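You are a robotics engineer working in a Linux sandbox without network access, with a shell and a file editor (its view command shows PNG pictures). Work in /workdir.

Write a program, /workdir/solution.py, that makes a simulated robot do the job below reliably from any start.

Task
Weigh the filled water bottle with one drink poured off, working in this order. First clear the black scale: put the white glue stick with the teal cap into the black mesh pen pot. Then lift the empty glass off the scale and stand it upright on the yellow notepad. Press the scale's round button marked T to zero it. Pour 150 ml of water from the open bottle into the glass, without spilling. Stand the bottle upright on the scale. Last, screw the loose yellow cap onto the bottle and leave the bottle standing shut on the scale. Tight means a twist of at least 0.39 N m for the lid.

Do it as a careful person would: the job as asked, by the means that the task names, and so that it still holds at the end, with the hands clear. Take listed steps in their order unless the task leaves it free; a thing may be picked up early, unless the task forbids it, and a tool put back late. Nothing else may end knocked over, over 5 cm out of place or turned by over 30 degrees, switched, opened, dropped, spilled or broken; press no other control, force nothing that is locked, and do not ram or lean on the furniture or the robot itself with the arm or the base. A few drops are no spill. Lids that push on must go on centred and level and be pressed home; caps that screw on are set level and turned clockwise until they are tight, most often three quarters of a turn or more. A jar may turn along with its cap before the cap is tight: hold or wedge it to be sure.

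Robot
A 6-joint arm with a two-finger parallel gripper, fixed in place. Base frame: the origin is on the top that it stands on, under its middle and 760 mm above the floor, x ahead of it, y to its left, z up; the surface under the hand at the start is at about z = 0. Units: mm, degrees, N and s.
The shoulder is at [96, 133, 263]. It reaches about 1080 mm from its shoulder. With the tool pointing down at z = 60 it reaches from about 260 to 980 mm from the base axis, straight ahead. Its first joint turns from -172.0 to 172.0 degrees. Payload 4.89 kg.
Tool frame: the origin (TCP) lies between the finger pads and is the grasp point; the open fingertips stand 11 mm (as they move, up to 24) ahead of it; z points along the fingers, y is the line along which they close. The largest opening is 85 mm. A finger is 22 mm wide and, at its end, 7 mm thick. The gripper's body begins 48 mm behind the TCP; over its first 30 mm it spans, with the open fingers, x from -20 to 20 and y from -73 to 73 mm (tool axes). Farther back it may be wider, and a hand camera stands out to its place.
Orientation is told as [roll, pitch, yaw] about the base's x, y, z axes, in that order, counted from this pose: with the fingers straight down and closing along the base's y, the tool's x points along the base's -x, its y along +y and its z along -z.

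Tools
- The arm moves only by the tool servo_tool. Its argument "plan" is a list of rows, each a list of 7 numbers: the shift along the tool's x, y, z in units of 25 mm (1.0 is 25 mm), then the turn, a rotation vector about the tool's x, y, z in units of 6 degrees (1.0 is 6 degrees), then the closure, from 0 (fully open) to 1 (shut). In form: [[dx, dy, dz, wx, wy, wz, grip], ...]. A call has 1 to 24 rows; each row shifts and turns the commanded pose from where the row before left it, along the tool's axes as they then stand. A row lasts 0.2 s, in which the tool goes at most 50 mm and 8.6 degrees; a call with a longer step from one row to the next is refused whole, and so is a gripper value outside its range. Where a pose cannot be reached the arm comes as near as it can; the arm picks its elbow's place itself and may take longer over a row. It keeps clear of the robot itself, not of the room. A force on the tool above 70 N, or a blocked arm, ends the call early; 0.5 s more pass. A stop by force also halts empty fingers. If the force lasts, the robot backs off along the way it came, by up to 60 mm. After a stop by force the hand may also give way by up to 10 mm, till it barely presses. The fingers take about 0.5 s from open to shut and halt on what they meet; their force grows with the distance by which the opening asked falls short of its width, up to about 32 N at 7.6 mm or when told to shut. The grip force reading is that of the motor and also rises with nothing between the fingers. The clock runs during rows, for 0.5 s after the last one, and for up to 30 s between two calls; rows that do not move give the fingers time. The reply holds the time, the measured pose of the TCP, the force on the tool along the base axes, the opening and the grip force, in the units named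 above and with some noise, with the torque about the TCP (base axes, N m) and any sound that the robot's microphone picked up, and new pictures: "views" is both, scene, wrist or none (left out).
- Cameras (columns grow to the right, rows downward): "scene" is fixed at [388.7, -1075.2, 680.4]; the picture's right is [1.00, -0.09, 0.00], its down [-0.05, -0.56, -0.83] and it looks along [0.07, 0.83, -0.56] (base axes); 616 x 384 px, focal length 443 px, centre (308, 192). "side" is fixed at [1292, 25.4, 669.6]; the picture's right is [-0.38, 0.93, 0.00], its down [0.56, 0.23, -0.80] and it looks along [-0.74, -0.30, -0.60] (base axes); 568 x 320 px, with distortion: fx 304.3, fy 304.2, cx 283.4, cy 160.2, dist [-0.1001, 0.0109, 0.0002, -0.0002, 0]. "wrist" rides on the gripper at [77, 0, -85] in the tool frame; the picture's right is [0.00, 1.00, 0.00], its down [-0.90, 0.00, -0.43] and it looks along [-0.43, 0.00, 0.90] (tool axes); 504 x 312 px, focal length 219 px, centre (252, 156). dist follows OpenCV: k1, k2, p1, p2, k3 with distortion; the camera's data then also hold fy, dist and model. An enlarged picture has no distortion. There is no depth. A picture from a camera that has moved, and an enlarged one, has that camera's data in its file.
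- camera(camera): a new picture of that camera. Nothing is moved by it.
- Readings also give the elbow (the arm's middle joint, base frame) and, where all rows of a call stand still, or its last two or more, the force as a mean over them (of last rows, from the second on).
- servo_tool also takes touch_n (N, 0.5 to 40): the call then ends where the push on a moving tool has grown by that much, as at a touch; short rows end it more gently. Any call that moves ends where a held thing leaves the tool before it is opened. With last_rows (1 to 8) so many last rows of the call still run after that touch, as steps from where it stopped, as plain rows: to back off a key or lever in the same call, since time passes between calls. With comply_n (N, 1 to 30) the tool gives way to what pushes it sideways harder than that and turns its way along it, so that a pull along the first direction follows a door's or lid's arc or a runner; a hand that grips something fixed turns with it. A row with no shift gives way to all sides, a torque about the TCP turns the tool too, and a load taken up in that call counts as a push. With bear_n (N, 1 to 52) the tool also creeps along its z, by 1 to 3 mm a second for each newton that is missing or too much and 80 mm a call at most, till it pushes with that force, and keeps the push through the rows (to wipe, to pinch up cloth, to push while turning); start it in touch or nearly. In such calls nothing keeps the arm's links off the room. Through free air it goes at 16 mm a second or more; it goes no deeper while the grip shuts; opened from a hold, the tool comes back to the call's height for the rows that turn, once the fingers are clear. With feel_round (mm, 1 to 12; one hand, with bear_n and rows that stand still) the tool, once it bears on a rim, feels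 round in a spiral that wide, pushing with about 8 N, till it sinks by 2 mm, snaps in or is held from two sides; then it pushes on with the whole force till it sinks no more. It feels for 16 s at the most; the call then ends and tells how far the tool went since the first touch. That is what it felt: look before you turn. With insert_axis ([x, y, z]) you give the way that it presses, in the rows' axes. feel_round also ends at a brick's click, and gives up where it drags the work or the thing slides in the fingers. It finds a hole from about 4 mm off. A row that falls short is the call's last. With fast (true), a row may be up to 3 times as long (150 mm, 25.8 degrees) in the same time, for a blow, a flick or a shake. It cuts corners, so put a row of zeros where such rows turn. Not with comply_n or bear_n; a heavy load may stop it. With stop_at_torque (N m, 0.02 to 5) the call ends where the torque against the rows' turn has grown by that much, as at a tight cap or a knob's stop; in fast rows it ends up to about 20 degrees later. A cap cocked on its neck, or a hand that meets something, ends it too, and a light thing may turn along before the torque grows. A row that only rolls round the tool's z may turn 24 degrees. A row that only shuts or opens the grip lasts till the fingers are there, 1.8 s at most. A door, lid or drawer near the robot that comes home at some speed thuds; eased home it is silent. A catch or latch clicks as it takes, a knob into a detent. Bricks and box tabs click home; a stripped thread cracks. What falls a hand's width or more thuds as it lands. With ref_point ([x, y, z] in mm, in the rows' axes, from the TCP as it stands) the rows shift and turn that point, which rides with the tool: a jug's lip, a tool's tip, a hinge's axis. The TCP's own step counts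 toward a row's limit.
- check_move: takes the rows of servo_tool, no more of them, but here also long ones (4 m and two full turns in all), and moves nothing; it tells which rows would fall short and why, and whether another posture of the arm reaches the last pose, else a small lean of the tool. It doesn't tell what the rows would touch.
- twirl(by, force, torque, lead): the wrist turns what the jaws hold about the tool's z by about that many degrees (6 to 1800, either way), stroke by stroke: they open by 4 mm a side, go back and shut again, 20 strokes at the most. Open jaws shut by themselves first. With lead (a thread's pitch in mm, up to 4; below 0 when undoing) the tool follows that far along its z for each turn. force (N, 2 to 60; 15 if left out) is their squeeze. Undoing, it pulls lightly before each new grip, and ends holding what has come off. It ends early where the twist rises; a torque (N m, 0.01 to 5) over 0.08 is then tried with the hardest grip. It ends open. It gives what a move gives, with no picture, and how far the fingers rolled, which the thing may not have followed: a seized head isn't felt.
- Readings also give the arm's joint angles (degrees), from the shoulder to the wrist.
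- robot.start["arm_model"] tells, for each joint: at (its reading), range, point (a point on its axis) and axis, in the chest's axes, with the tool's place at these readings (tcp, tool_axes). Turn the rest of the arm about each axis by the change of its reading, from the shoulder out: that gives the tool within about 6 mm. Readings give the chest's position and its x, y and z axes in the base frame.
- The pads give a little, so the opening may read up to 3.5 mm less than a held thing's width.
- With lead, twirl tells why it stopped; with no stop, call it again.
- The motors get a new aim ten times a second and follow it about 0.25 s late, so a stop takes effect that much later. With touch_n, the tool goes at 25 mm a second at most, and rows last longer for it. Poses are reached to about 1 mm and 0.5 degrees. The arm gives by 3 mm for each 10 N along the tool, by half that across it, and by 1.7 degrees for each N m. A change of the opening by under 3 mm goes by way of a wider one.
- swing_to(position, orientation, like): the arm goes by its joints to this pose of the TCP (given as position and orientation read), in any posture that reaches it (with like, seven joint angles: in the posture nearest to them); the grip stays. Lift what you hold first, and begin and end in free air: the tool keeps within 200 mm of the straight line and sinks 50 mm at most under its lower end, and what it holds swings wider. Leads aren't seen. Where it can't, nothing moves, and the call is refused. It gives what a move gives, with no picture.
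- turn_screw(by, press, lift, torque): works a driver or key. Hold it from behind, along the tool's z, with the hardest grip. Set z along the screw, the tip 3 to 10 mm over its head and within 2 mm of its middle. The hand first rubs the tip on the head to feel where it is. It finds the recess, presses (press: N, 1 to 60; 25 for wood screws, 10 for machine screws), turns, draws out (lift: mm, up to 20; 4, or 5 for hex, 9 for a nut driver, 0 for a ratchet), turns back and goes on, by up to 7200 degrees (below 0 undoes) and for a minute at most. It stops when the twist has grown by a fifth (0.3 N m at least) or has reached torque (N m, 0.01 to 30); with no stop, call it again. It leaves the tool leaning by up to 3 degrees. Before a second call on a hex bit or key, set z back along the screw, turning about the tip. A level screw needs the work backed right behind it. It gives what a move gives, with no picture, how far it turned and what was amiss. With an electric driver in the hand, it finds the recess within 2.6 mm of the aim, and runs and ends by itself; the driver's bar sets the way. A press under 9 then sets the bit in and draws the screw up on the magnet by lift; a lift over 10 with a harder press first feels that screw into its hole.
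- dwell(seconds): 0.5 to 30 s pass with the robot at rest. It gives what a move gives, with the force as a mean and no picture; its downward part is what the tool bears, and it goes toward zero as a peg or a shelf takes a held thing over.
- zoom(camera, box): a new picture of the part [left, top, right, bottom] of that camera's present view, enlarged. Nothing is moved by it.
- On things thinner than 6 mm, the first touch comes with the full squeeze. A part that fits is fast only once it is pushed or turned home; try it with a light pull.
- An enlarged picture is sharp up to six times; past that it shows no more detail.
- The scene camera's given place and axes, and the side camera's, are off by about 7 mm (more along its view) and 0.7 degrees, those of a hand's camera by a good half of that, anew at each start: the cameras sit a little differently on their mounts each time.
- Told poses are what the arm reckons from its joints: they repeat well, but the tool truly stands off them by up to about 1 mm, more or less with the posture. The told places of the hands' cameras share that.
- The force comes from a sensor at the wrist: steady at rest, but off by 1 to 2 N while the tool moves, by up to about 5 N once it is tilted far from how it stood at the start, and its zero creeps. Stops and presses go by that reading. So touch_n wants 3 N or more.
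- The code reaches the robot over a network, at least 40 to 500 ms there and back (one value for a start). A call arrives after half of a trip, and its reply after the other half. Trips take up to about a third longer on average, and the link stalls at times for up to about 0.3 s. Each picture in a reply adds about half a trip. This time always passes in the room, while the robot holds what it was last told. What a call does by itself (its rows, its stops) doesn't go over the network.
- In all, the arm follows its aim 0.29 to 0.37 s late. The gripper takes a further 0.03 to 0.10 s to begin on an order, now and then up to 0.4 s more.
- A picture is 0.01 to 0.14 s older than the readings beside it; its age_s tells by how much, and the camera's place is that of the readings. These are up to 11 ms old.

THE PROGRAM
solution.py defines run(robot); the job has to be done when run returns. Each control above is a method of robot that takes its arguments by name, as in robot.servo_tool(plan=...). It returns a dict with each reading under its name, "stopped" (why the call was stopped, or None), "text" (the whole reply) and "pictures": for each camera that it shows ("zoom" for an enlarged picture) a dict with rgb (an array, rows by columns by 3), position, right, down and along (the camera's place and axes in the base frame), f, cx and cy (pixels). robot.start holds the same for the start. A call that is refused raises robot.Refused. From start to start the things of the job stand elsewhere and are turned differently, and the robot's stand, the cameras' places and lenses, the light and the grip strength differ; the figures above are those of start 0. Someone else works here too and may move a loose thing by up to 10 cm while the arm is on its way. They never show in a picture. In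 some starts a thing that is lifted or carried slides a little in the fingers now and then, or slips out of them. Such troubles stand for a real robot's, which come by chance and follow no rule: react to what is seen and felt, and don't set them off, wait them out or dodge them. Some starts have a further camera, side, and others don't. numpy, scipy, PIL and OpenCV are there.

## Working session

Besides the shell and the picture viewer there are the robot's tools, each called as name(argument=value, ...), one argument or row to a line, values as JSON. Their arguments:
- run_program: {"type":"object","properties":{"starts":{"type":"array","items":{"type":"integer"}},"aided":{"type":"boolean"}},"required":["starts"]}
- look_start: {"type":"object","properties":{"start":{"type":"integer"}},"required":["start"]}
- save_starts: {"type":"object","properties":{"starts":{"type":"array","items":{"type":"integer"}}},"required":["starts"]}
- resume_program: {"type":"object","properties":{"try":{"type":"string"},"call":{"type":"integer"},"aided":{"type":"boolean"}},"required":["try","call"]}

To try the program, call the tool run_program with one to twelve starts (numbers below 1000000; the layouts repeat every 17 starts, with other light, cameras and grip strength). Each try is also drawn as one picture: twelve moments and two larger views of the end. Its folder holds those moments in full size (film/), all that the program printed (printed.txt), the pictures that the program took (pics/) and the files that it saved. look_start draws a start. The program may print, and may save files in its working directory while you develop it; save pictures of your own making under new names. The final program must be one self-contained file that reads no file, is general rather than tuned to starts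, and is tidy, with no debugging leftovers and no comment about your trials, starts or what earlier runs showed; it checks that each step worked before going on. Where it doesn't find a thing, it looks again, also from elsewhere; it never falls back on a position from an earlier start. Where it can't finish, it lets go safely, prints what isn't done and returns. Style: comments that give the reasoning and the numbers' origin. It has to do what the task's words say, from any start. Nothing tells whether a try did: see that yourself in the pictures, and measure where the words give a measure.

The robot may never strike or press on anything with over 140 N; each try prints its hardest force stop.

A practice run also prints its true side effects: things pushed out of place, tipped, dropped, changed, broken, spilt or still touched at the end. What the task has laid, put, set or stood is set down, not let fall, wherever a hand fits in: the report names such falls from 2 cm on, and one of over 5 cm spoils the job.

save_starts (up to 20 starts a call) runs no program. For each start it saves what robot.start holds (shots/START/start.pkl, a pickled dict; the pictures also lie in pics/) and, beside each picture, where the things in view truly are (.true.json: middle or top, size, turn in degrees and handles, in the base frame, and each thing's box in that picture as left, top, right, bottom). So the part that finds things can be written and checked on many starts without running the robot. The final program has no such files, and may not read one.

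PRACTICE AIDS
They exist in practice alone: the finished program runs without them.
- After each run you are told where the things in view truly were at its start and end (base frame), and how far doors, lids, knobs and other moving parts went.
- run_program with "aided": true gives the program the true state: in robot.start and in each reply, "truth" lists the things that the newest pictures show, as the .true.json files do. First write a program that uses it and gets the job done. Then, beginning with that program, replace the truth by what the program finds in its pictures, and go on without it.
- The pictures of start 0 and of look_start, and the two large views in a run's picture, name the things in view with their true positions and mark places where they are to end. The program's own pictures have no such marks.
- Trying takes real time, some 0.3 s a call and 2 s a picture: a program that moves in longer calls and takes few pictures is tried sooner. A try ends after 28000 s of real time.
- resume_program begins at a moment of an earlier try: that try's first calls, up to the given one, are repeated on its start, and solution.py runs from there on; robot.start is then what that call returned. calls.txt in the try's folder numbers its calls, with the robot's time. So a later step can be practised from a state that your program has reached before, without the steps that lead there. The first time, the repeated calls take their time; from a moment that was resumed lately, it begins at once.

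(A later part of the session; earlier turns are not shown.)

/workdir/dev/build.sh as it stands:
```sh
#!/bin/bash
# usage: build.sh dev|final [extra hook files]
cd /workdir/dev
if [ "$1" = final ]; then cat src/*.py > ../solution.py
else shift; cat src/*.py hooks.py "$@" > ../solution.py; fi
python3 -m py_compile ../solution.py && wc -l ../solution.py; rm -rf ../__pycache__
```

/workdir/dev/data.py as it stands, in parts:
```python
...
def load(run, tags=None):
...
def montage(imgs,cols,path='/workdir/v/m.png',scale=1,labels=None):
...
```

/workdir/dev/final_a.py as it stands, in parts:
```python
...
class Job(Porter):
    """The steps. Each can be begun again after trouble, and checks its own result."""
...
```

run_program(
  starts=[204,205,206,207,208,209,210,211],
)

```text
start 204: the program ran to its end; ended at 350 s after 183 calls; force stops 0; side effects: none; picture: runs/033_start204/film.png
truly, at the start (base frame, mm): glue stick middle [608.0, -277.0, 67.0], turned 17.0 degrees; empty pen pot middle [916.0, -439.0, 49.0], turned -174.0 degrees; tumbler middle [679.0, -415.0, 64.0], turned -112.0 degrees; small notepad middle [880.0, -228.0, 4.0], turned 179.0 degrees; kitchen scale tare button middle [705.0, -451.0, 19.0], slid to -0.0 (shut 0.0, open 2.0); water bottle middle [192.0, -394.0, 107.0], turned 92.0 degrees; kitchen scale pan top [650.0, -347.0, 18.0], turned 0.0 degrees; well done stamp middle [460.0, -190.0, 35.0], turned 14.0 degrees; thank you stamp middle [465.0, -120.0, 35.0], turned -27.0 degrees; lid of the green ink pad middle [350.0, -165.0, 10.0], turned -3.0 degrees; purple flower stamp middle [421.0, -8.0, 26.0], turned 75.0 degrees; green ink pad middle [348.0, -165.0, 6.0], turned -3.0 degrees; blank sheet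 middle [675.0, -85.0, 0.0], its own corners [[570.0, -233.0, 0.0], [780.0, -234.0, 0.0], [780.0, 63.0, 0.0], [570.0, 63.0, 0.0]], 100% lying open; kitchen scale middle [650.0, -365.0, 9.0], turned 0.0 degrees
truly, at the end (base frame, mm): glue stick middle [916.0, -437.0, 53.0], turned 27.0 degrees; empty pen pot middle [916.0, -439.0, 49.0], turned -174.0 degrees; tumbler middle [880.0, -217.0, 54.0], turned -91.0 degrees; small notepad middle [880.0, -228.0, 4.0], turned 179.0 degrees; kitchen scale tare button middle [705.0, -451.0, 19.0], slid to -0.0 (shut 0.0, open 2.0); water bottle middle [651.0, -347.0, 125.0], turned 9.0 degrees; kitchen scale pan top [650.0, -347.0, 18.0], turned 0.0 degrees; lid middle [651.0, -347.0, 228.0], turned 138.0 degrees; kitchen scale middle [650.0, -365.0, 9.0], turned 0.0 degrees; well done stamp middle [460.0, -190.0, 35.0], turned 14.0 degrees
truly, parts that move: kitchen scale tare button slides from 0 (shut) to 2 (open) mm: -0 at the start, -0 to 1.5 on the way, -0 at the end; spray bottle trigger turns from 0 (shut) to 20 (open) degrees: -0 at the start, -0 to -0 on the way, -0 at the end; desk lamp switch slides from 0 (shut) to 2 (open) mm: -0 at the start, -0 to -0 on the way, -0 at the end
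All done.

start 205: the program ran to its end; ended at 367 s after 187 calls; force stops 0; side effects: none; picture: runs/033_start205/film.png
truly, at the start (base frame, mm): glue stick middle [582.0, -413.0, 67.0], turned -108.0 degrees; empty pen pot middle [949.0, -427.0, 49.0], turned 53.0 degrees; tumbler middle [613.0, -329.0, 64.0], turned -73.0 degrees; small notepad middle [875.0, -135.0, 4.0], turned 3.0 degrees; kitchen scale tare button middle [705.0, -451.0, 19.0], slid to -0.0 (shut 0.0, open 2.0); water bottle middle [314.0, -426.0, 107.0], turned 149.0 degrees; kitchen scale pan top [650.0, -347.0, 18.0], turned 0.0 degrees; lid middle [280.0, -340.0, 7.0], turned 0.0 degrees; well done stamp middle [460.0, -190.0, 35.0], turned 14.0 degrees; lid of the green ink pad middle [350.0, -165.0, 10.0], turned -3.0 degrees; green ink pad middle [348.0, -165.0, 6.0], turned -3.0 degrees; thank you stamp middle [465.0, -120.0, 35.0], turned -27.0 degrees; lid of the red ink pad middle [230.0, -160.0, 10.0], turned 4.0 degrees; red ink pad middle [228.0, -160.0, 6.0], turned 4.0 degrees
truly, at the end (base frame, mm): glue stick middle [947.0, -428.0, 53.0], turned -152.0 degrees; empty pen pot middle [949.0, -427.0, 49.0], turned 53.0 degrees; tumbler middle [876.0, -146.0, 54.0], turned -54.0 degrees; small notepad middle [875.0, -135.0, 4.0], turned 3.0 degrees; kitchen scale tare button middle [705.0, -451.0, 19.0], slid to -0.0 (shut 0.0, open 2.0); water bottle middle [649.0, -348.0, 125.0], turned 148.0 degrees; lid middle [649.0, -348.0, 228.0], turned 144.0 degrees; kitchen scale middle [650.0, -365.0, 9.0], turned 0.0 degrees; well done stamp middle [460.0, -190.0, 35.0], turned 14.0 degrees
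truly, parts that move: kitchen scale tare button slides from 0 (shut) to 2 (open) mm: -0 at the start, -0 to 1.5 on the way, -0 at the end; desk lamp switch slides from 0 (shut) to 2 (open) mm: -0 at the start, -0 to -0 on the way, -0 at the end; spray bottle trigger turns from 0 (shut) to 20 (open) degrees: -0 at the start, -0 to -0 on the way, -0 at the end
All done.

start 206: the program ran to its end; ended at 336 s after 184 calls; force stops 0; side effects: none; picture: runs/033_start206/film.png
truly, at the start (base frame, mm): glue stick middle [614.0, -277.0, 67.0], turned 170.0 degrees; empty pen pot middle [936.0, -315.0, 49.0], turned 48.0 degrees; tumbler middle [559.0, -374.0, 64.0], turned -172.0 degrees; small notepad middle [795.0, -282.0, 4.0], turned -4.0 degrees; kitchen scale tare button middle [655.0, -451.0, 19.0], slid to -0.0 (shut 0.0, open 2.0); water bottle middle [331.0, -295.0, 107.0], turned -157.0 degrees; kitchen scale pan top [600.0, -347.0, 18.0], turned 0.0 degrees; thank you stamp middle [415.0, -120.0, 35.0], turned -27.0 degrees; well done stamp middle [410.0, -190.0, 35.0], turned 14.0 degrees; purple flower stamp middle [371.0, -8.0, 26.0], turned 75.0 degrees; blue moon stamp middle [319.0, 8.0, 26.0], turned 50.0 degrees; blank sheet middle [625.0, -85.0, 0.0], its own corners [[520.0, -233.0, 0.0], [730.0, -234.0, 0.0], [730.0, 63.0, 0.0], [520.0, 63.0, 0.0]], 100% lying open; lid of the green ink pad middle [300.0, -165.0, 10.0], turned -3.0 degrees; stamp tray middle [320.0, 0.0, 9.0], turned 0.0 degrees; orange sun stamp middle [267.0, -8.0, 26.0], turned 25.0 degrees; green ink pad middle [298.0, -165.0, 6.0], turned -3.0 degrees
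truly, at the end (base frame, mm): glue stick middle [934.0, -314.0, 53.0], turned -150.0 degrees; empty pen pot middle [936.0, -315.0, 49.0], turned 48.0 degrees; tumbler middle [795.0, -292.0, 54.0], turned -152.0 degrees; small notepad middle [795.0, -282.0, 4.0], turned -4.0 degrees; kitchen scale tare button middle [655.0, -451.0, 19.0], slid to -0.0 (shut 0.0, open 2.0); water bottle middle [599.0, -350.0, 125.0], turned 150.0 degrees; kitchen scale pan top [600.0, -347.0, 18.0], turned 0.0 degrees; lid middle [599.0, -350.0, 228.0], turned 138.0 degrees; kitchen scale middle [600.0, -365.0, 9.0], turned 0.0 degrees; well done stamp middle [410.0, -190.0, 35.0], turned 14.0 degrees
truly, parts that move: kitchen scale tare button slides from 0 (shut) to 2 (open) mm: -0 at the start, -0 to 1.6 on the way, -0 at the end; spray bottle trigger turns from 0 (shut) to 20 (open) degrees: -0 at the start, -0 to -0 on the way, -0 at the end
All done.

start 207: the program ran to its end; ended at 510 s after 231 calls; force stops 0; side effects: none; picture: runs/033_start207/film.png
truly, at the start (base frame, mm): glue stick middle [611.0, -272.0, 67.0], turned 7.0 degrees; empty pen pot middle [997.0, -387.0, 49.0], turned 0.0 degrees; tumbler middle [622.0, -353.0, 64.0], turned 97.0 degrees; small notepad middle [875.0, -135.0, 4.0], turned 3.0 degrees; water bottle middle [174.0, -397.0, 107.0], turned 89.0 degrees; kitchen scale pan top [650.0, -347.0, 18.0], turned 0.0 degrees; lid middle [280.0, -340.0, 7.0], turned 0.0 degrees; lid of the red ink pad middle [230.0, -160.0, 10.0], turned 4.0 degrees; red ink pad middle [228.0, -160.0, 6.0], turned 4.0 degrees; lid of the green ink pad middle [350.0, -165.0, 10.0], turned -3.0 degrees; green ink pad middle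 [348.0, -165.0, 6.0], turned -3.0 degrees
truly, at the end (base frame, mm): glue stick middle [1000.0, -388.0, 53.0], turned 56.0 degrees; empty pen pot middle [997.0, -387.0, 49.0], turned 0.0 degrees; tumbler middle [876.0, -146.0, 54.0], turned 125.0 degrees; small notepad middle [875.0, -135.0, 4.0], turned 3.0 degrees; kitchen scale tare button middle [700.0, -451.0, 19.0], slid to -0.0 (shut 0.0, open 2.0); water bottle middle [634.0, -354.0, 125.0], turned 104.0 degrees; lid middle [634.0, -354.0, 228.0], turned 99.0 degrees; kitchen scale middle [636.0, -371.0, 9.0], turned 6.0 degrees; well done stamp middle [460.0, -190.0, 35.0], turned 14.0 degrees
truly, parts that move: kitchen scale tare button slides from 0 (shut) to 2 (open) mm: -0 at the start, -0 to 1.5 on the way, -0 at the end; spray bottle trigger turns from 0 (shut) to 20 (open) degrees: -0 at the start, -0 to -0 on the way, -0 at the end; desk lamp switch slides from 0 (shut) to 2 (open) mm: -0 at the start, -0 to -0 on the way, -0 at the end
Trouble: the glass did not come to rest on the pad
All done.

start 208: the program ran to its end; ended at 348 s after 181 calls; force stops 0; side effects: none; picture: runs/033_start208/film.png
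truly, at the start (base frame, mm): glue stick middle [688.0, -345.0, 67.0], turned -126.0 degrees; empty pen pot middle [1069.0, -378.0, 49.0], turned 31.0 degrees; tumbler middle [640.0, -249.0, 64.0], turned 74.0 degrees; small notepad middle [875.0, -85.0, 4.0], turned 3.0 degrees; kitchen scale tare button middle [705.0, -401.0, 19.0], slid to -0.0 (shut 0.0, open 2.0); water bottle middle [166.0, -307.0, 107.0], turned -105.0 degrees; kitchen scale pan top [650.0, -297.0, 18.0], turned 0.0 degrees
truly, at the end (base frame, mm): glue stick middle [1064.0, -376.0, 53.0], turned 145.0 degrees; empty pen pot middle [1069.0, -378.0, 49.0], turned 31.0 degrees; tumbler middle [876.0, -96.0, 54.0], turned 95.0 degrees; small notepad middle [875.0, -85.0, 4.0], turned 3.0 degrees; kitchen scale tare button middle [705.0, -401.0, 19.0], slid to -0.0 (shut 0.0, open 2.0); water bottle middle [651.0, -299.0, 125.0], turned -174.0 degrees; kitchen scale pan top [650.0, -297.0, 18.0], turned 0.0 degrees; lid middle [651.0, -299.0, 228.0], turned 139.0 degrees; kitchen scale middle [650.0, -315.0, 9.0], turned 0.0 degrees; well done stamp middle [460.0, -140.0, 35.0], turned 14.0 degrees
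truly, parts that move: kitchen scale tare button slides from 0 (shut) to 2 (open) mm: -0 at the start, -0 to 1.5 on the way, -0 at the end; spray bottle trigger turns from 0 (shut) to 20 (open) degrees: -0 at the start, -0 to -0 on the way, -0 at the end; desk lamp switch slides from 0 (shut) to 2 (open) mm: -0 at the start, -0 to -0 on the way, -0 at the end
All done.

start 209: the program ran to its end; ended at 600 s after 303 calls; force stops 0; side effects: tumbler tipped; picture: runs/033_start209/film.png
truly, at the start (base frame, mm): glue stick middle [619.0, -375.0, 67.0], turned -166.0 degrees; empty pen pot middle [1059.0, -286.0, 49.0], turned -58.0 degrees; tumbler middle [624.0, -254.0, 64.0], turned -36.0 degrees; small notepad middle [825.0, -85.0, 4.0], turned 3.0 degrees; kitchen scale tare button middle [655.0, -401.0, 19.0], slid to -0.0 (shut 0.0, open 2.0); water bottle middle [445.0, -310.0, 107.0], turned -26.0 degrees; kitchen scale pan top [600.0, -297.0, 18.0], turned 0.0 degrees; lid middle [230.0, -290.0, 7.0], turned 0.0 degrees; well done stamp middle [410.0, -140.0, 35.0], turned 14.0 degrees; kitchen scale middle [600.0, -315.0, 9.0], turned 0.0 degrees; lid of the green ink pad middle [300.0, -115.0, 10.0], turned -3.0 degrees; green ink pad middle [298.0, -115.0, 6.0], turned -3.0 degrees
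truly, at the end (base frame, mm): glue stick middle [1060.0, -287.0, 53.0], turned -178.0 degrees; empty pen pot middle [1071.0, -283.0, 49.0], turned -60.0 degrees; tumbler middle [988.0, -290.0, 37.0], turned -166.0 degrees; small notepad middle [825.0, -85.0, 4.0], turned 3.0 degrees; kitchen scale tare button middle [651.0, -400.0, 19.0], slid to -0.0 (shut 0.0, open 2.0); water bottle middle [445.0, -310.0, 107.0], turned -26.0 degrees; kitchen scale pan top [578.0, -308.0, 18.0], turned 10.0 degrees; kitchen scale middle [581.0, -325.0, 9.0], turned 10.0 degrees
truly, parts that move: kitchen scale tare button slides from 0 (shut) to 2 (open) mm: -0 at the start, -0 to -0 on the way, -0 at the end; spray bottle trigger turns from 0 (shut) to 20 (open) degrees: -0 at the start, -0 to -0 on the way, -0 at the end; desk lamp switch slides from 0 (shut) to 2 (open) mm: -0 at the start, -0 to -0 on the way, -0 at the end
Trouble: the glass did not come to rest on the pad
Trouble: there is no clear way to handle the glass
Trouble: there is no clear way to handle the glass
Trouble: there is no clear way to handle the glass
Trouble: there is no clear way to handle the glass
Trouble: there is no clear way to handle the glass
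Trouble: there is no clear way to handle the glass
Trouble: there is no clear way to handle the glass
Trouble: there is no clear way to handle the glass
Trouble: there is no clear way to handle the glass
Not done: the glass onto the notepad; zeroing the scale; pouring 150 ml; the bottle onto the scale; screwing the cap tight

start 210: the program ran to its end; ended at 457 s after 242 calls; force stops 0; side effects: none; picture: runs/033_start210/film.png
truly, at the start (base frame, mm): glue stick middle [686.0, -390.0, 67.0], turned 101.0 degrees; empty pen pot middle [827.0, -421.0, 49.0], turned -88.0 degrees; tumbler middle [611.0, -298.0, 64.0], turned -114.0 degrees; small notepad middle [875.0, -135.0, 4.0], turned 3.0 degrees; kitchen scale tare button middle [705.0, -451.0, 19.0], slid to -0.0 (shut 0.0, open 2.0); water bottle middle [364.0, -293.0, 107.0], turned 138.0 degrees; kitchen scale pan top [650.0, -347.0, 18.0], turned 0.0 degrees; thank you stamp middle [465.0, -120.0, 35.0], turned -27.0 degrees; well done stamp middle [460.0, -190.0, 35.0], turned 14.0 degrees; purple flower stamp middle [421.0, -8.0, 26.0], turned 75.0 degrees; blue moon stamp middle [369.0, 8.0, 26.0], turned 50.0 degrees; lid of the green ink pad middle [350.0, -165.0, 10.0], turned -3.0 degrees; green ink pad middle [348.0, -165.0, 6.0], turned -3.0 degrees; stamp tray middle [370.0, 0.0, 9.0], turned 0.0 degrees; orange sun stamp middle [317.0, -8.0, 26.0], turned 25.0 degrees; blank sheet middle [675.0, -85.0, 0.0], its own corners [[570.0, -233.0, 0.0], [780.0, -234.0, 0.0], [780.0, 63.0, 0.0], [570.0, 63.0, 0.0]], 100% lying open
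truly, at the end (base frame, mm): glue stick middle [826.0, -420.0, 53.0], turned 97.0 degrees; empty pen pot middle [827.0, -421.0, 49.0], turned -88.0 degrees; tumbler middle [875.0, -146.0, 54.0], turned -64.0 degrees; small notepad middle [875.0, -135.0, 4.0], turned 3.0 degrees; kitchen scale tare button middle [705.0, -451.0, 19.0], slid to -0.0 (shut 0.0, open 2.0); water bottle middle [649.0, -348.0, 125.0], turned 111.0 degrees; kitchen scale pan top [650.0, -347.0, 18.0], turned 0.0 degrees; lid middle [649.0, -348.0, 228.0], turned 129.0 degrees; kitchen scale middle [650.0, -365.0, 9.0], turned 0.0 degrees; well done stamp middle [460.0, -190.0, 35.0], turned 14.0 degrees
truly, parts that move: kitchen scale tare button slides from 0 (shut) to 2 (open) mm: -0 at the start, -0 to 1.5 on the way, -0 at the end; spray bottle trigger turns from 0 (shut) to 20 (open) degrees: -0 at the start, -0 to -0 on the way, -0 at the end; desk lamp switch slides from 0 (shut) to 2 (open) mm: -0 at the start, -0 to -0 on the way, -0 at the end
Trouble: what was held has left the fingers
All done.

start 211: the program ran to its end; ended at 449 s after 288 calls; force stops 0; side effects: none; picture: runs/033_start211/film.png
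truly, at the start (base frame, mm): glue stick middle [683.0, -389.0, 67.0], turned -39.0 degrees; empty pen pot middle [924.0, -375.0, 49.0], turned -180.0 degrees; tumbler middle [610.0, -379.0, 64.0], turned 83.0 degrees; small notepad middle [875.0, -135.0, 4.0], turned 3.0 degrees; kitchen scale tare button middle [705.0, -451.0, 19.0], slid to -0.0 (shut 0.0, open 2.0); water bottle middle [360.0, -368.0, 107.0], turned 141.0 degrees; kitchen scale pan top [650.0, -347.0, 18.0], turned 0.0 degrees; purple flower stamp middle [421.0, -8.0, 26.0], turned 75.0 degrees; thank you stamp middle [465.0, -120.0, 35.0], turned -27.0 degrees; blue moon stamp middle [369.0, 8.0, 26.0], turned 50.0 degrees; stamp tray middle [370.0, 0.0, 9.0], turned 0.0 degrees; orange sun stamp middle [317.0, -8.0, 26.0], turned 25.0 degrees; well done stamp middle [460.0, -190.0, 35.0], turned 14.0 degrees
truly, at the end (base frame, mm): glue stick middle [748.0, -461.0, 12.0], turned -15.0 degrees; empty pen pot middle [924.0, -375.0, 49.0], turned -180.0 degrees; tumbler middle [610.0, -379.0, 64.0], turned 83.0 degrees; small notepad middle [875.0, -135.0, 4.0], turned 3.0 degrees; kitchen scale tare button middle [705.0, -451.0, 19.0], slid to -0.0 (shut 0.0, open 2.0); water bottle middle [360.0, -368.0, 107.0], turned 141.0 degrees; kitchen scale pan top [650.0, -347.0, 18.0], turned 0.0 degrees; kitchen scale middle [650.0, -365.0, 9.0], turned 0.0 degrees
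truly, parts that move: kitchen scale tare button slides from 0 (shut) to 2 (open) mm: -0 at the start, -0 to -0 on the way, -0 at the end
Trouble: what was held has left the fingers
Trouble: there is no clear way to handle the stick
Trouble: there is no clear way to handle the stick
Trouble: there is no clear way to handle the stick
Trouble: the fingers did not close on the stick
Trouble: there is no clear way to handle the stick
Trouble: there is no clear way to handle the stick
Trouble: there is no clear way to handle the stick
Trouble: there is no clear way to handle the stick
Trouble: there is no clear way to handle the stick
Not done: the glue stick into the pen pot; the glass onto the notepad; zeroing the scale; pouring 150 ml; the bottle onto the scale; screwing the cap tight
```

```bash
cd /workdir/runs; sed -n 55,90p 033_start209/calls.txt | cut -c1-200; ls 033_start209 033_start209/film
```

```text
55 116.7 s servo_tool
56 119.4 s servo_tool
57 119.7 s camera
58 121.6 s servo_tool
59 126.3 s servo_tool
60 131.0 s servo_tool
61 131.2 s camera
62 131.8 s zoom
63 134.0 s servo_tool
64 134.3 s camera
65 134.9 s zoom
66 136.7 s servo_tool
67 139.7 s servo_tool
68 141.6 s servo_tool
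69 143.5 s servo_tool
70 146.6 s servo_tool
71 146.9 s camera
72 147.3 s zoom
73 149.7 s servo_tool
74 151.6 s servo_tool
75 153.3 s servo_tool
76 156.6 s servo_tool
77 158.3 s servo_tool
78 159.6 s servo_tool
79 162.7 s servo_tool
80 163.9 s servo_tool
81 167.2 s servo_tool
82 167.4 s camera
83 169.4 s servo_tool
84 169.7 s camera
85 171.7 s servo_tool
86 172.0 s camera
87 174.1 s servo_tool
88 174.3 s camera
89 176.3 s servo_tool
90 176.6 s camera
033_start209:
calls.txt
film
film.png
pics
printed.txt
solution.py

033_start209/film:
00_0s.png
01_26s.png
02_46s.png
03_95s.png
04_126s.png
05_158s.png
06_189s.png
07_274s.png
08_339s.png
09_422s.png
10_500s.png
11_600s.png
```

View /workdir/runs/033_start209/film.png

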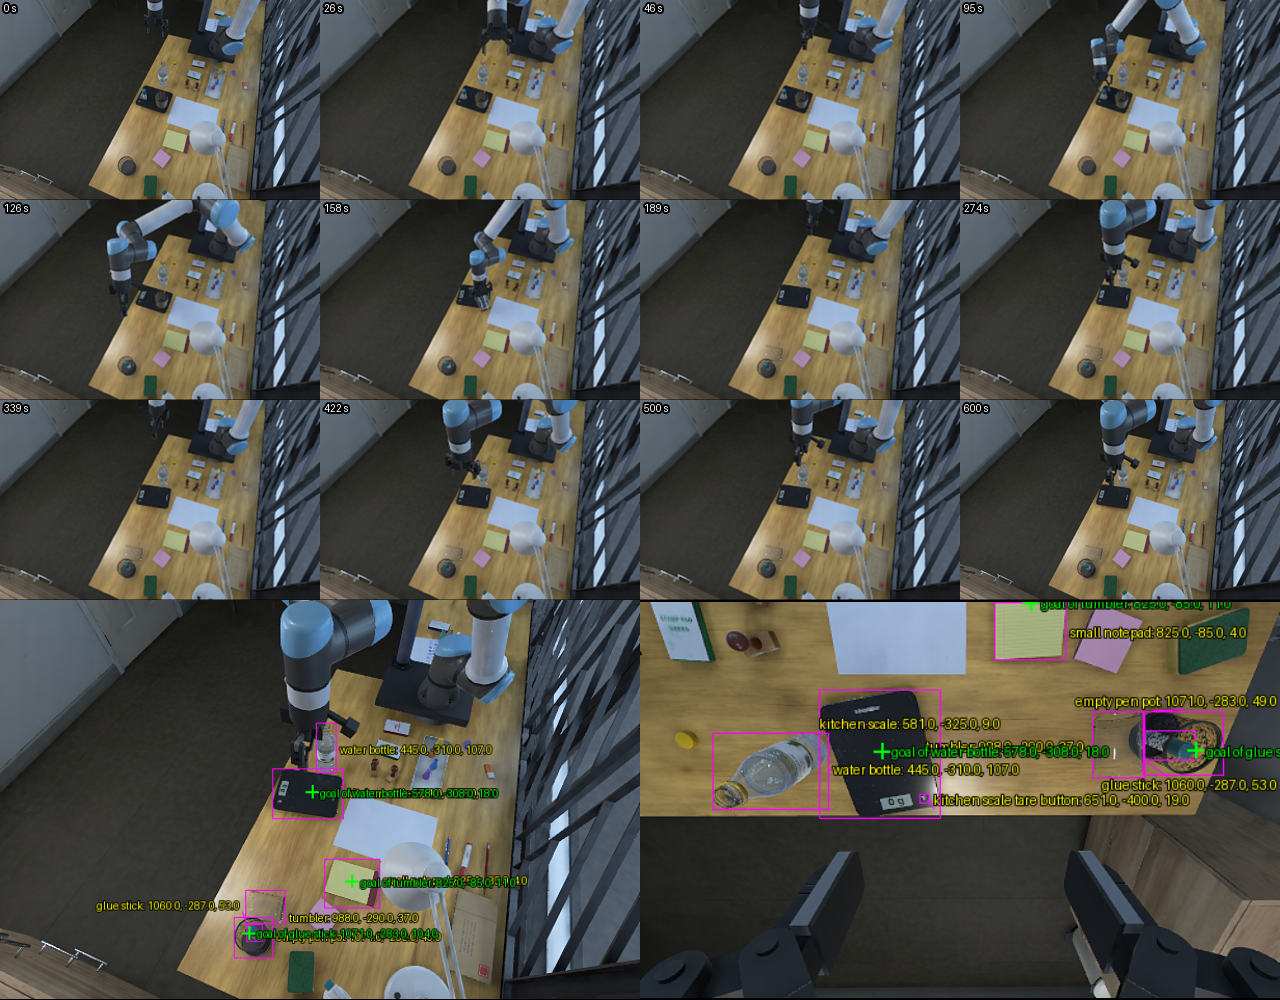

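```bash
cd /workdir/dev; cat > x9.py <<'E'
_att = Job.attempt
Job.attempt = lambda self, step: step.__name__ in ('stow_stick', 'move_glass') and _att(self, step)
ATTEMPTS = 3
E
./build.sh dev x9.py; ls ../runs/033_start209/pics | sed -n 25,45p | tr '\n' ' '
```

```text
2085 ../solution.py
025_wrist.json 025_wrist.png 028_wrist.json 028_wrist.png 030_wrist.json 030_wrist.png 032_wrist.json 032_wrist.png 036_wrist.json 036_wrist.png 039_wrist.json 039_wrist.png 041_wrist.json 041_wrist.png 043_wrist.json 043_wrist.png 048_wrist.json 048_wrist.png 049_zoom.json 049_zoom.png 052_wrist.json 
```

run_program(
  starts=[207,209,211],
  aided=true,
)

```text
start 207: the program ran to its end; ended at 172 s after 83 calls; force stops 0; side effects: none; picture: runs/034_start207/film.png
truly, at the start (base frame, mm): glue stick middle [611.0, -272.0, 67.0], turned 7.0 degrees; empty pen pot middle [997.0, -387.0, 49.0], turned 0.0 degrees; tumbler middle [622.0, -353.0, 64.0], turned 97.0 degrees; small notepad middle [875.0, -135.0, 4.0], turned 3.0 degrees; water bottle middle [174.0, -397.0, 107.0], turned 89.0 degrees; kitchen scale pan top [650.0, -347.0, 18.0], turned 0.0 degrees; lid middle [280.0, -340.0, 7.0], turned 0.0 degrees; lid of the red ink pad middle [230.0, -160.0, 10.0], turned 4.0 degrees; red ink pad middle [228.0, -160.0, 6.0], turned 4.0 degrees; lid of the green ink pad middle [350.0, -165.0, 10.0], turned -3.0 degrees; green ink pad middle [348.0, -165.0, 6.0], turned -3.0 degrees
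truly, at the end (base frame, mm): glue stick middle [999.0, -388.0, 53.0], turned 48.0 degrees; empty pen pot middle [997.0, -387.0, 49.0], turned 0.0 degrees; tumbler middle [875.0, -145.0, 54.0], turned 117.0 degrees; small notepad middle [875.0, -135.0, 4.0], turned 3.0 degrees; kitchen scale tare button middle [705.0, -451.0, 19.0], slid to -0.0 (shut 0.0, open 2.0); water bottle middle [174.0, -397.0, 107.0], turned 89.0 degrees; kitchen scale pan top [650.0, -347.0, 18.0], turned 0.0 degrees; blank sheet middle [675.0, -85.0, 0.0], its own corners [[570.0, -233.0, 0.0], [780.0, -234.0, 0.0], [780.0, 63.0, 0.0], [570.0, 63.0, 0.0]], 100% lying open; sticky notes middle [1000.0, -185.0, 5.0], turned -17.0 degrees; spray bottle trigger middle [1172.0, -102.0, 225.0], turned to -0.0 degrees (shut 0.0, open 20.0); desk lamp middle [1031.0, 50.0, 228.0], turned -55.0 degrees; pen middle [700.0, 110.0, 5.0], turned 4.0 degrees; kitchen scale middle [650.0, -365.0, 9.0], turned 0.0 degrees; spray bottle middle [1190.0, -70.0, 135.0], turned 60.0 degrees; sponge middle [1150.0, -190.0, 16.0]; marker pen middle [700.0, 165.0, 9.0], turned -3.0 degrees
truly, parts that move: kitchen scale tare button slides from 0 (shut) to 2 (open) mm: -0 at the start, -0 to -0 on the way, -0 at the end; spray bottle trigger turns from 0 (shut) to 20 (open) degrees: -0 at the start, -0 to -0 on the way, -0 at the end; desk lamp switch slides from 0 (shut) to 2 (open) mm: -0 at the start, -0 to -0 on the way, -0 at the end
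Not done: zeroing the scale; pouring 150 ml; the bottle onto the scale; screwing the cap tight

start 209: the program ran to its end; ended at 170 s after 85 calls; force stops 0; side effects: none; picture: runs/034_start209/film.png
truly, at the start (base frame, mm): glue stick middle [619.0, -375.0, 67.0], turned -166.0 degrees; empty pen pot middle [1059.0, -286.0, 49.0], turned -58.0 degrees; tumbler middle [624.0, -254.0, 64.0], turned -36.0 degrees; small notepad middle [825.0, -85.0, 4.0], turned 3.0 degrees; kitchen scale tare button middle [655.0, -401.0, 19.0], slid to -0.0 (shut 0.0, open 2.0); water bottle middle [445.0, -310.0, 107.0], turned -26.0 degrees; kitchen scale pan top [600.0, -297.0, 18.0], turned 0.0 degrees; lid middle [230.0, -290.0, 7.0], turned 0.0 degrees; well done stamp middle [410.0, -140.0, 35.0], turned 14.0 degrees; kitchen scale middle [600.0, -315.0, 9.0], turned 0.0 degrees; lid of the green ink pad middle [300.0, -115.0, 10.0], turned -3.0 degrees; green ink pad middle [298.0, -115.0, 6.0], turned -3.0 degrees
truly, at the end (base frame, mm): glue stick middle [1052.0, -290.0, 53.0], turned 178.0 degrees; empty pen pot middle [1059.0, -286.0, 49.0], turned -57.0 degrees; tumbler middle [825.0, -95.0, 54.0], turned -36.0 degrees; small notepad middle [825.0, -85.0, 4.0], turned 3.0 degrees; kitchen scale tare button middle [655.0, -401.0, 19.0], slid to -0.0 (shut 0.0, open 2.0); water bottle middle [445.0, -310.0, 107.0], turned -26.0 degrees; kitchen scale pan top [600.0, -297.0, 18.0], turned 0.0 degrees; sticky notes middle [950.0, -135.0, 5.0], turned -17.0 degrees; blank sheet middle [625.0, -35.0, 0.0], its own corners [[520.0, -183.0, 0.0], [730.0, -184.0, 0.0], [730.0, 113.0, 0.0], [520.0, 113.0, 0.0]], 100% lying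 open; spray bottle trigger middle [1122.0, -52.0, 225.0], turned to -0.0 degrees (shut 0.0, open 20.0); kitchen scale middle [600.0, -315.0, 9.0], turned 0.0 degrees; desk lamp middle [981.0, 100.0, 228.0], turned -55.0 degrees; sponge middle [1100.0, -140.0, 16.0]; spray bottle middle [1140.0, -20.0, 135.0], turned 60.0 degrees; pen middle [650.0, 160.0, 5.0], turned 4.0 degrees; desk lamp switch middle [1066.0, 103.0, 22.0], slid to -0.0 (shut 0.0, open 2.0)
truly, parts that move: kitchen scale tare button slides from 0 (shut) to 2 (open) mm: -0 at the start, -0 to -0 on the way, -0 at the end; spray bottle trigger turns from 0 (shut) to 20 (open) degrees: -0 at the start, -0 to -0 on the way, -0 at the end; desk lamp switch slides from 0 (shut) to 2 (open) mm: -0 at the start, -0 to -0 on the way, -0 at the end
Not done: zeroing the scale; pouring 150 ml; the bottle onto the scale; screwing the cap tight

start 211: the program ran to its end; ended at 142 s after 84 calls; force stops 0; side effects: none; picture: runs/034_start211/film.png
truly, at the start (base frame, mm): glue stick middle [683.0, -389.0, 67.0], turned -39.0 degrees; empty pen pot middle [924.0, -375.0, 49.0], turned -180.0 degrees; tumbler middle [610.0, -379.0, 64.0], turned 83.0 degrees; small notepad middle [875.0, -135.0, 4.0], turned 3.0 degrees; kitchen scale tare button middle [705.0, -451.0, 19.0], slid to -0.0 (shut 0.0, open 2.0); water bottle middle [360.0, -368.0, 107.0], turned 141.0 degrees; kitchen scale pan top [650.0, -347.0, 18.0], turned 0.0 degrees; purple flower stamp middle [421.0, -8.0, 26.0], turned 75.0 degrees; thank you stamp middle [465.0, -120.0, 35.0], turned -27.0 degrees; blue moon stamp middle [369.0, 8.0, 26.0], turned 50.0 degrees; stamp tray middle [370.0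, 0.0, 9.0], turned 0.0 degrees; orange sun stamp middle [317.0, -8.0, 26.0], turned 25.0 degrees; well done stamp middle [460.0, -190.0, 35.0], turned 14.0 degrees
truly, at the end (base frame, mm): glue stick middle [925.0, -376.0, 53.0], turned -58.0 degrees; empty pen pot middle [924.0, -375.0, 49.0], turned -179.0 degrees; tumbler middle [875.0, -145.0, 54.0], turned 144.0 degrees; small notepad middle [875.0, -135.0, 4.0], turned 3.0 degrees; kitchen scale tare button middle [705.0, -451.0, 19.0], slid to -0.0 (shut 0.0, open 2.0); water bottle middle [360.0, -368.0, 107.0], turned 141.0 degrees; kitchen scale pan top [650.0, -347.0, 18.0], turned 0.0 degrees; blank sheet middle [675.0, -85.0, 0.0], its own corners [[570.0, -233.0, 0.0], [780.0, -234.0, 0.0], [780.0, 63.0, 0.0], [570.0, 63.0, 0.0]], 100% lying open; sticky notes middle [1000.0, -185.0, 5.0], turned -17.0 degrees; spray bottle trigger middle [1172.0, -102.0, 225.0], turned to -0.0 degrees (shut 0.0, open 20.0); desk lamp middle [1031.0, 50.0, 228.0], turned -55.0 degrees; pen middle [700.0, 110.0, 5.0], turned 4.0 degrees; kitchen scale middle [650.0, -365.0, 9.0], turned 0.0 degrees; spray bottle middle [1190.0, -70.0, 135.0], turned 60.0 degrees; sponge middle [1150.0, -190.0, 16.0]; marker pen middle [700.0, 165.0, 9.0], turned -3.0 degrees
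truly, parts that move: kitchen scale tare button slides from 0 (shut) to 2 (open) mm: -0 at the start, -0 to -0 on the way, -0 at the end; spray bottle trigger turns from 0 (shut) to 20 (open) degrees: -0 at the start, -0 to -0 on the way, -0 at the end; desk lamp switch slides from 0 (shut) to 2 (open) mm: -0 at the start, -0 to -0 on the way, -0 at the end
Not done: zeroing the scale; pouring 150 ml; the bottle onto the scale; screwing the cap tight
```

```bash
cd /workdir/dev; ls ../runs/033_start209/pics | grep png | sed -n 24,36p | tr '\n' ' '; sed -n 55,85p ../runs/033_start207/calls.txt | tr '\n' ';'; python3 - <<'E'
from data import *
import json
ims=[];L=[]
for r,cs in (('033_start209',(64,71,82)),('034_start209',(64,71,81)),('033_start207',range(58,84))):
  for c in cs:
    for f in glob.glob('/workdir/runs/%s/pics/%03d_wrist.png'%(r,c)):
        ims.append(cv2.imread(f)[:,:,::-1]); L.append(r+' %d'%c); print(r,c,json.load(open(f[:-3]+'json')).get('position'))
montage(ims,3,labels=L)
E
sed -n '/STEP move_glass/,$p' ../runs/034_start209/log.txt | cut -c1-220
```

```text
053_zoom.png 062_wrist.png 063_zoom.png 071_wrist.png 076_wrist.png 077_zoom.png 080_wrist.png 081_zoom.png 088_wrist.png 089_zoom.png 102_wrist.png 104_wrist.png 106_wrist.png 55 123.2 s servo_tool;56 126.0 s servo_tool;57 126.3 s camera;58 128.6 s servo_tool;59 133.2 s servo_tool;60 133.6 s camera;61 134.2 s zoom;62 136.7 s servo_tool;63 137.1 s camera;64 137.7 s zoom;65 139.8 s servo_tool;66 142.7 s servo_tool;67 144.8 s servo_tool;68 146.8 s servo_tool;69 150.6 s servo_tool;70 151.1 s camera;71 151.8 s zoom;72 154.4 s servo_tool;73 156.5 s servo_tool;74 158.3 s servo_tool;75 162.3 s servo_tool;76 163.8 s servo_tool;77 165.2 s servo_tool;78 168.5 s servo_tool;79 169.7 s servo_tool;80 175.2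 s servo_tool;81 175.7 s camera;82 177.8 s servo_tool;83 178.2 s camera;84 180.3 s servo_tool;85 180.7 s camera;033_start209 71 [1040.9, -291.2, 289.0]
034_start209 71 [1040.3, -293.5, 289.3]
033_start207 64 [834.2, -295.0, 268.0]
033_start207 73 [900.1, -332.2, 203.5]
033_start207 77 [531.7, -277.3, 239.1]
033_start207 80 [542.8, -285.9, 189.6]
# STEP move_glass cpu 33.34 MB 319
# plan glass (15, 14.0, 0, 2.5, False, False, 0) [40, 40] None
58 122.1 sv  1 p 1045.1,-292.3,175.4 o 0.4,45.1,-159.9 F -0.05,0.58,-1.07 M -0.1,0.03,-0.07 w 84.5 0.1
59 126.8 sv  19 p 866.4,-339.6,320.1 o 28.6,-4.8,-62.3 F 0.2,0.1,-1 M -0.03,0.05,-0.01 w 84.5 0.0
60 131.6 sv  19 p 607,-268.4,178.2 o 0,-15,40 F 0.1,0.3,-0.1 M -0.08,0.07,-0.01 w 84.5 0.1
61 picture camera move_glass.take.grasp.arrive.check
62 picture zoom move_glass.take.grasp.arrive.check.enlarged
# saw glass [622.8, -255.1, 18.0] belief 2.16 err [-1.2, -1.1, 0.0]
63 134.6 sv  6 p 615.3,-260.8,129.7 o 0,-15,40 F -0.1,0,0.2 M -0.04,0.03,0 w 84.5 0.1
64 picture camera move_glass.take.grasp.check
65 picture zoom move_glass.take.grasp.check.enlarged
# saw glass [622.8, -254.9, 18.0] belief 1.93 err [-1.2, -0.9, 0.0]
66 137.2 sv  4 p 617,-260,127 o 0,-15,40 F 0,0.3,0 M -0.07,0.04,-0.02 w 84.5 0.1
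67 140.2 sv touch_n=5 10 p 623.2,-254.9,96.1 o 0,-15,40 F -0.2,0.3,0 M -0.08,0.01,-0.02 w 84.5 0.1
68 142.2 sv  1 p 623,-254.9,96.6 o -0.1,-15,40.1 F -0.3,0.23,0.16 M -0.04,0.05,0 w 77.4 43.3
69 144.2 sv  5 p 623,-255.1,110.4 o 0,-15,40.1 F 0,0,-3.1 M -0.02,0.02,-0.03 w 77.4 43.5
70 147.3 sv  11 p 805.9,-114.9,133.7 o 0,-15,40.1 F -0.5,0,-3 M -0.04,-0.04,-0.03 w 77.4 43.8
#   held tumbler [7.1, -0.0, 32.0] tilt 0
71 picture camera move_glass.arrive.check
72 picture zoom move_glass.arrive.check.enlarged
# saw pad [824.8, -96.3, 0.0] belief 1.78 err [-0.7, -0.8, 0.0]
73 150.3 sv  6 p 824.5,-96.4,116.4 o 0,-15,40.1 F -0.2,0.3,-2.4 M -0.09,0.02,-0.02 w 77.4 43.5
74 153.0 sv touch_n=3.5 9 p 825,-96.2,94.2 o 0,-15,39.5 F -0.1,0.4,-2.5 M -0.07,0.03,-0.01 w 77.4 43.3
75 155.7 sv touch_n=3.5 14 p 824.8,-96.5,86.6 o 0,-15,40 F 0,0.1,-1.8 M -0.08,0.04,-0.03 w 77.4 43.7 | stopped in row 10: the force on the tool changed by as much as was asked; the commanded pose now lies on the row's li
# touch 0.6
76 157.0 sv  1 p 824.8,-96.4,86.7 o 0,-15,40 F -0.01,0.06,-0.46 M -0.01,0.06,-0.01 w 85.1 0.1
77 160.2 sv  11 p 807.9,-110.3,168.6 o 0,-15,40 F 0.2,0.1,-0.3 M -0.03,0.06,-0.02 w 85.1 0.1
78 picture camera move_glass.check
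79 picture zoom move_glass.check.enlarged
# saw glass [825.0, -95.2, 8.0] belief 2.11 err [0.0, -0.2, 0.0]
80 162.1 sv  1 p 808,-110.4,168.5 o 0,-15,40 F 0.18,0.14,-0.25 M -0.04,0.07,-0.02 w 85.1 0.1
81 165.3 sv  11 p 790.8,-126,255.6 o 0,-15,40 F -0.1,0,0 M -0.03,0.03,-0.02 w 85.1 0.1
82 picture camera 
83 169.4 dw seconds=3  p 790.8,-125.9,255.5 o 0,-15,40 F -0.08,0,-0.16 M -0.06,0.03,-0.02 w 85.1 0.1
84 picture camera dev_end
85 picture zoom dev_end
# END {'stick': ([1052.0, -290.0, 53.0], 0), 'pot': ([1059.0, -286.0, 49.0], 0), 'glass': ([825.0, -95.0, 54.0], 0), 'pad': ([825.0, -85.0, 4.0], 0), 'bottle': ([445.0, -310.0, 107.0], 0), 'cap': ([230.0, -290.0, 7.0], 0
```

View /workdir/v/m.png

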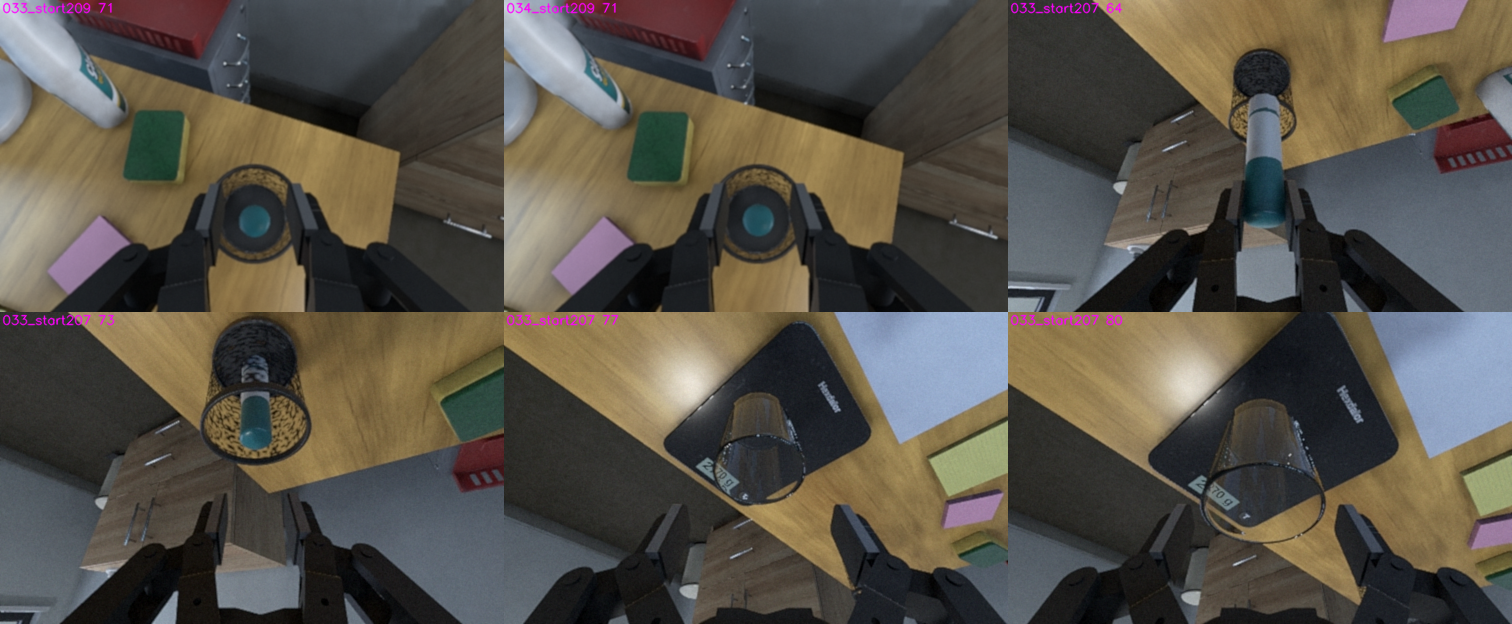

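```bash
cd /workdir/dev; ls ../runs/033_start207/pics | grep png | sed -n 28,38p | tr '\n' ' '; python3 - <<'E'
from data import *
import json
ims=[];L=[]
for r,cs in (('033_start209',(88,)),('034_start209',(88,)),('033_start207',range(84,92)),('034_start207',range(84,92))):
  for c in cs:
    for f in glob.glob('/workdir/runs/%s/pics/%03d_wrist.png'%(r,c)):
        ims.append(cv2.imread(f)[:,:,::-1]); L.append(r+' %d'%c); print(r,c,json.load(open(f[:-3]+'json')).get('position'))
montage(ims,2,labels=L,scale=1.3)
E
```

```text
077_wrist.png 078_zoom.png 080_wrist.png 081_zoom.png 089_wrist.png 090_zoom.png 102_wrist.png 104_wrist.png 106_wrist.png 108_wrist.png 111_wrist.png 033_start209 88 [731.6, -175.5, 195.3]
034_start209 88 [732.7, -176.0, 195.1]
033_start207 89 [762.5, -106.1, 193.8]
034_start207 87 [761.1, -104.5, 193.8]
```

View /workdir/v/m.png

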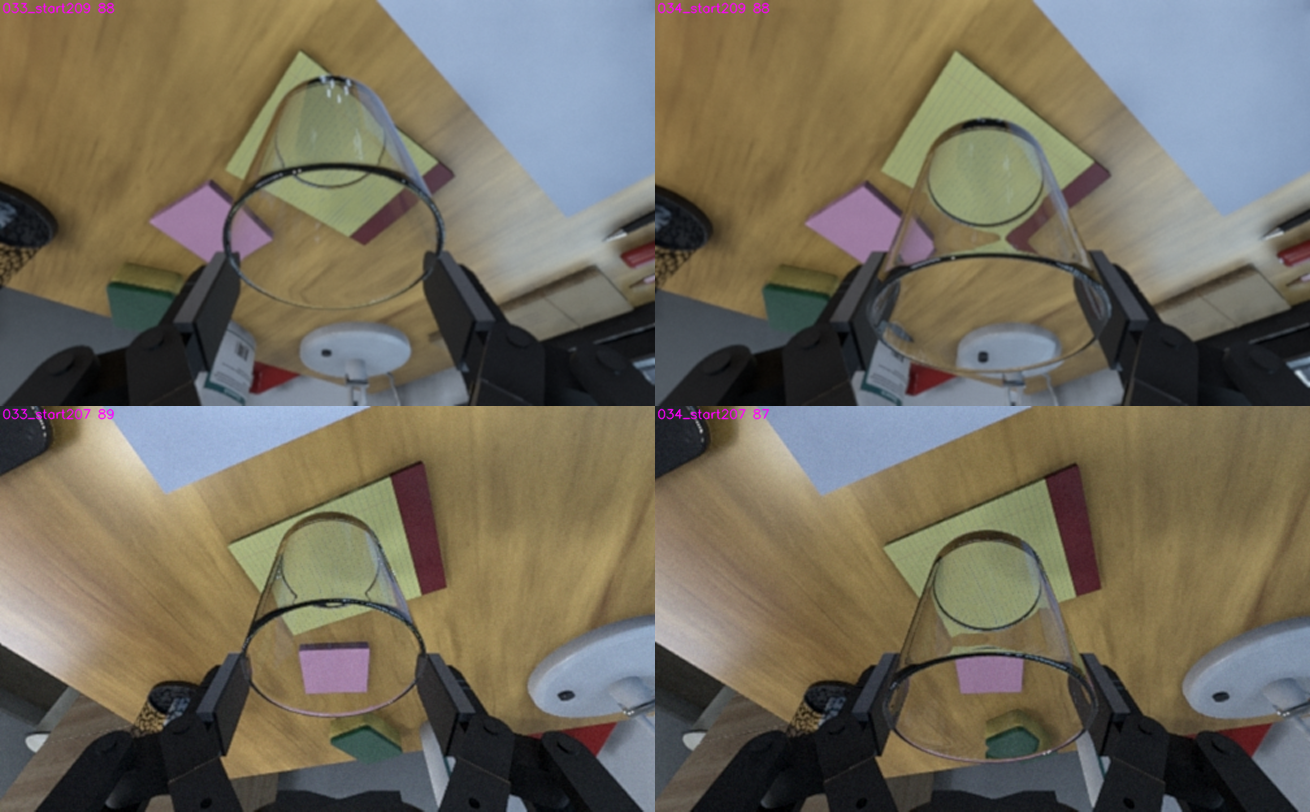

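```bash
cd /workdir/dev; sed -n 44,56p ../runs/033_start211/calls.txt | tr '\n' ';'; python3 - <<'E'
from data import *
import json
F=sorted(glob.glob('/workdir/runs/033_start211/pics/*.png'))
Z=[i for i,f in enumerate(F) if 'zoom' in f]; print([os.path.basename(F[i]) for i in Z])
sel=[F[Z[1]+1],F[Z[1]+2]]+[F[j] for i in Z[2:] for j in (i-1,i)]+[F[-11]]
montage([cv2.imread(f)[:,:,::-1] for f in sel][:9],3,labels=[os.path.basename(f) for f in sel])
E
grep -l Dropped ../runs/*/log.txt | while read f; do echo $f $(grep -c INJECT $f) $(grep -B30 "TROUBLE Dropped" $f | grep "^# plan" | awk '{print $3}' | tr '\n' ' ') $(tail -1 $(dirname $f)/printed.txt | cut -c1-50); done
```

```text
44 80.8 s servo_tool;45 83.7 s servo_tool;46 84.8 s servo_tool;47 86.3 s servo_tool;48 88.4 s servo_tool;49 90.4 s servo_tool;50 91.5 s servo_tool;51 94.3 s servo_tool;52 95.4 s servo_tool;53 99.7 s servo_tool;54 99.8 s camera;55 101.5 s servo_tool;56 101.5 s camera;['047_zoom.png', '051_zoom.png', '180_zoom.png', '183_zoom.png']
../runs/017_start19/log.txt 0 glass cap Not done: screwing the cap tight
../runs/017_start22/log.txt 0 stick Not done: the glue stick into the pen pot; the gla
../runs/022_start0/log.txt 2 stick cap All done.
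../runs/022_start1/log.txt 2 stick cap All done.
../runs/022_start2/log.txt 2 stick cap Not done: screwing the cap tight
../runs/022_start3/log.txt 2 stick cap All done.
../runs/022_start5/log.txt 2 stick cap All done.
../runs/022_start7/log.txt 2 stick cap All done.
../runs/023_start30/log.txt 0 stick All done.
../runs/023_start31/log.txt 0 cap cap cap cap cap Not done: screwing the cap tight
../runs/024_start10/log.txt 2 stick glass All done.
../runs/024_start19/log.txt 2 stick glass All done.
../runs/024_start31/log.txt 2 stick stick glass cap All done.
../runs/024_start4/log.txt 2 stick stick glass All done.
../runs/025_start30/log.txt 0 glass All done.
../runs/027_start127/log.txt 0 scale bottle All done.
../runs/030_start0/log.txt 0 glass Not done: the glass onto the notepad; zeroing the
../runs/030_start15/log.txt 0 cap cap All done.
../runs/031_start0/log.txt 1 glass Not done: the glass onto the notepad; zeroing the
../runs/031_start11/log.txt 1 glass Not done: zeroing the scale; pouring 150 ml; the b
../runs/032_start0/log.txt 1 glass Not done: zeroing the scale; pouring 150 ml; the b
../runs/032_start1/log.txt 1 glass Not done: the glass onto the notepad; zeroing the
../runs/032_start15/log.txt 1 glass Not done: the glass onto the notepad; zeroing the
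../runs/032_start3/log.txt 1 glass Not done: zeroing the scale; pouring 150 ml; the b
../runs/032_start5/log.txt 1 glass Not done: zeroing the scale; pouring 150 ml; the b
../runs/032_start8/log.txt 1 glass Not done: zeroing the scale; pouring 150 ml; the b
```

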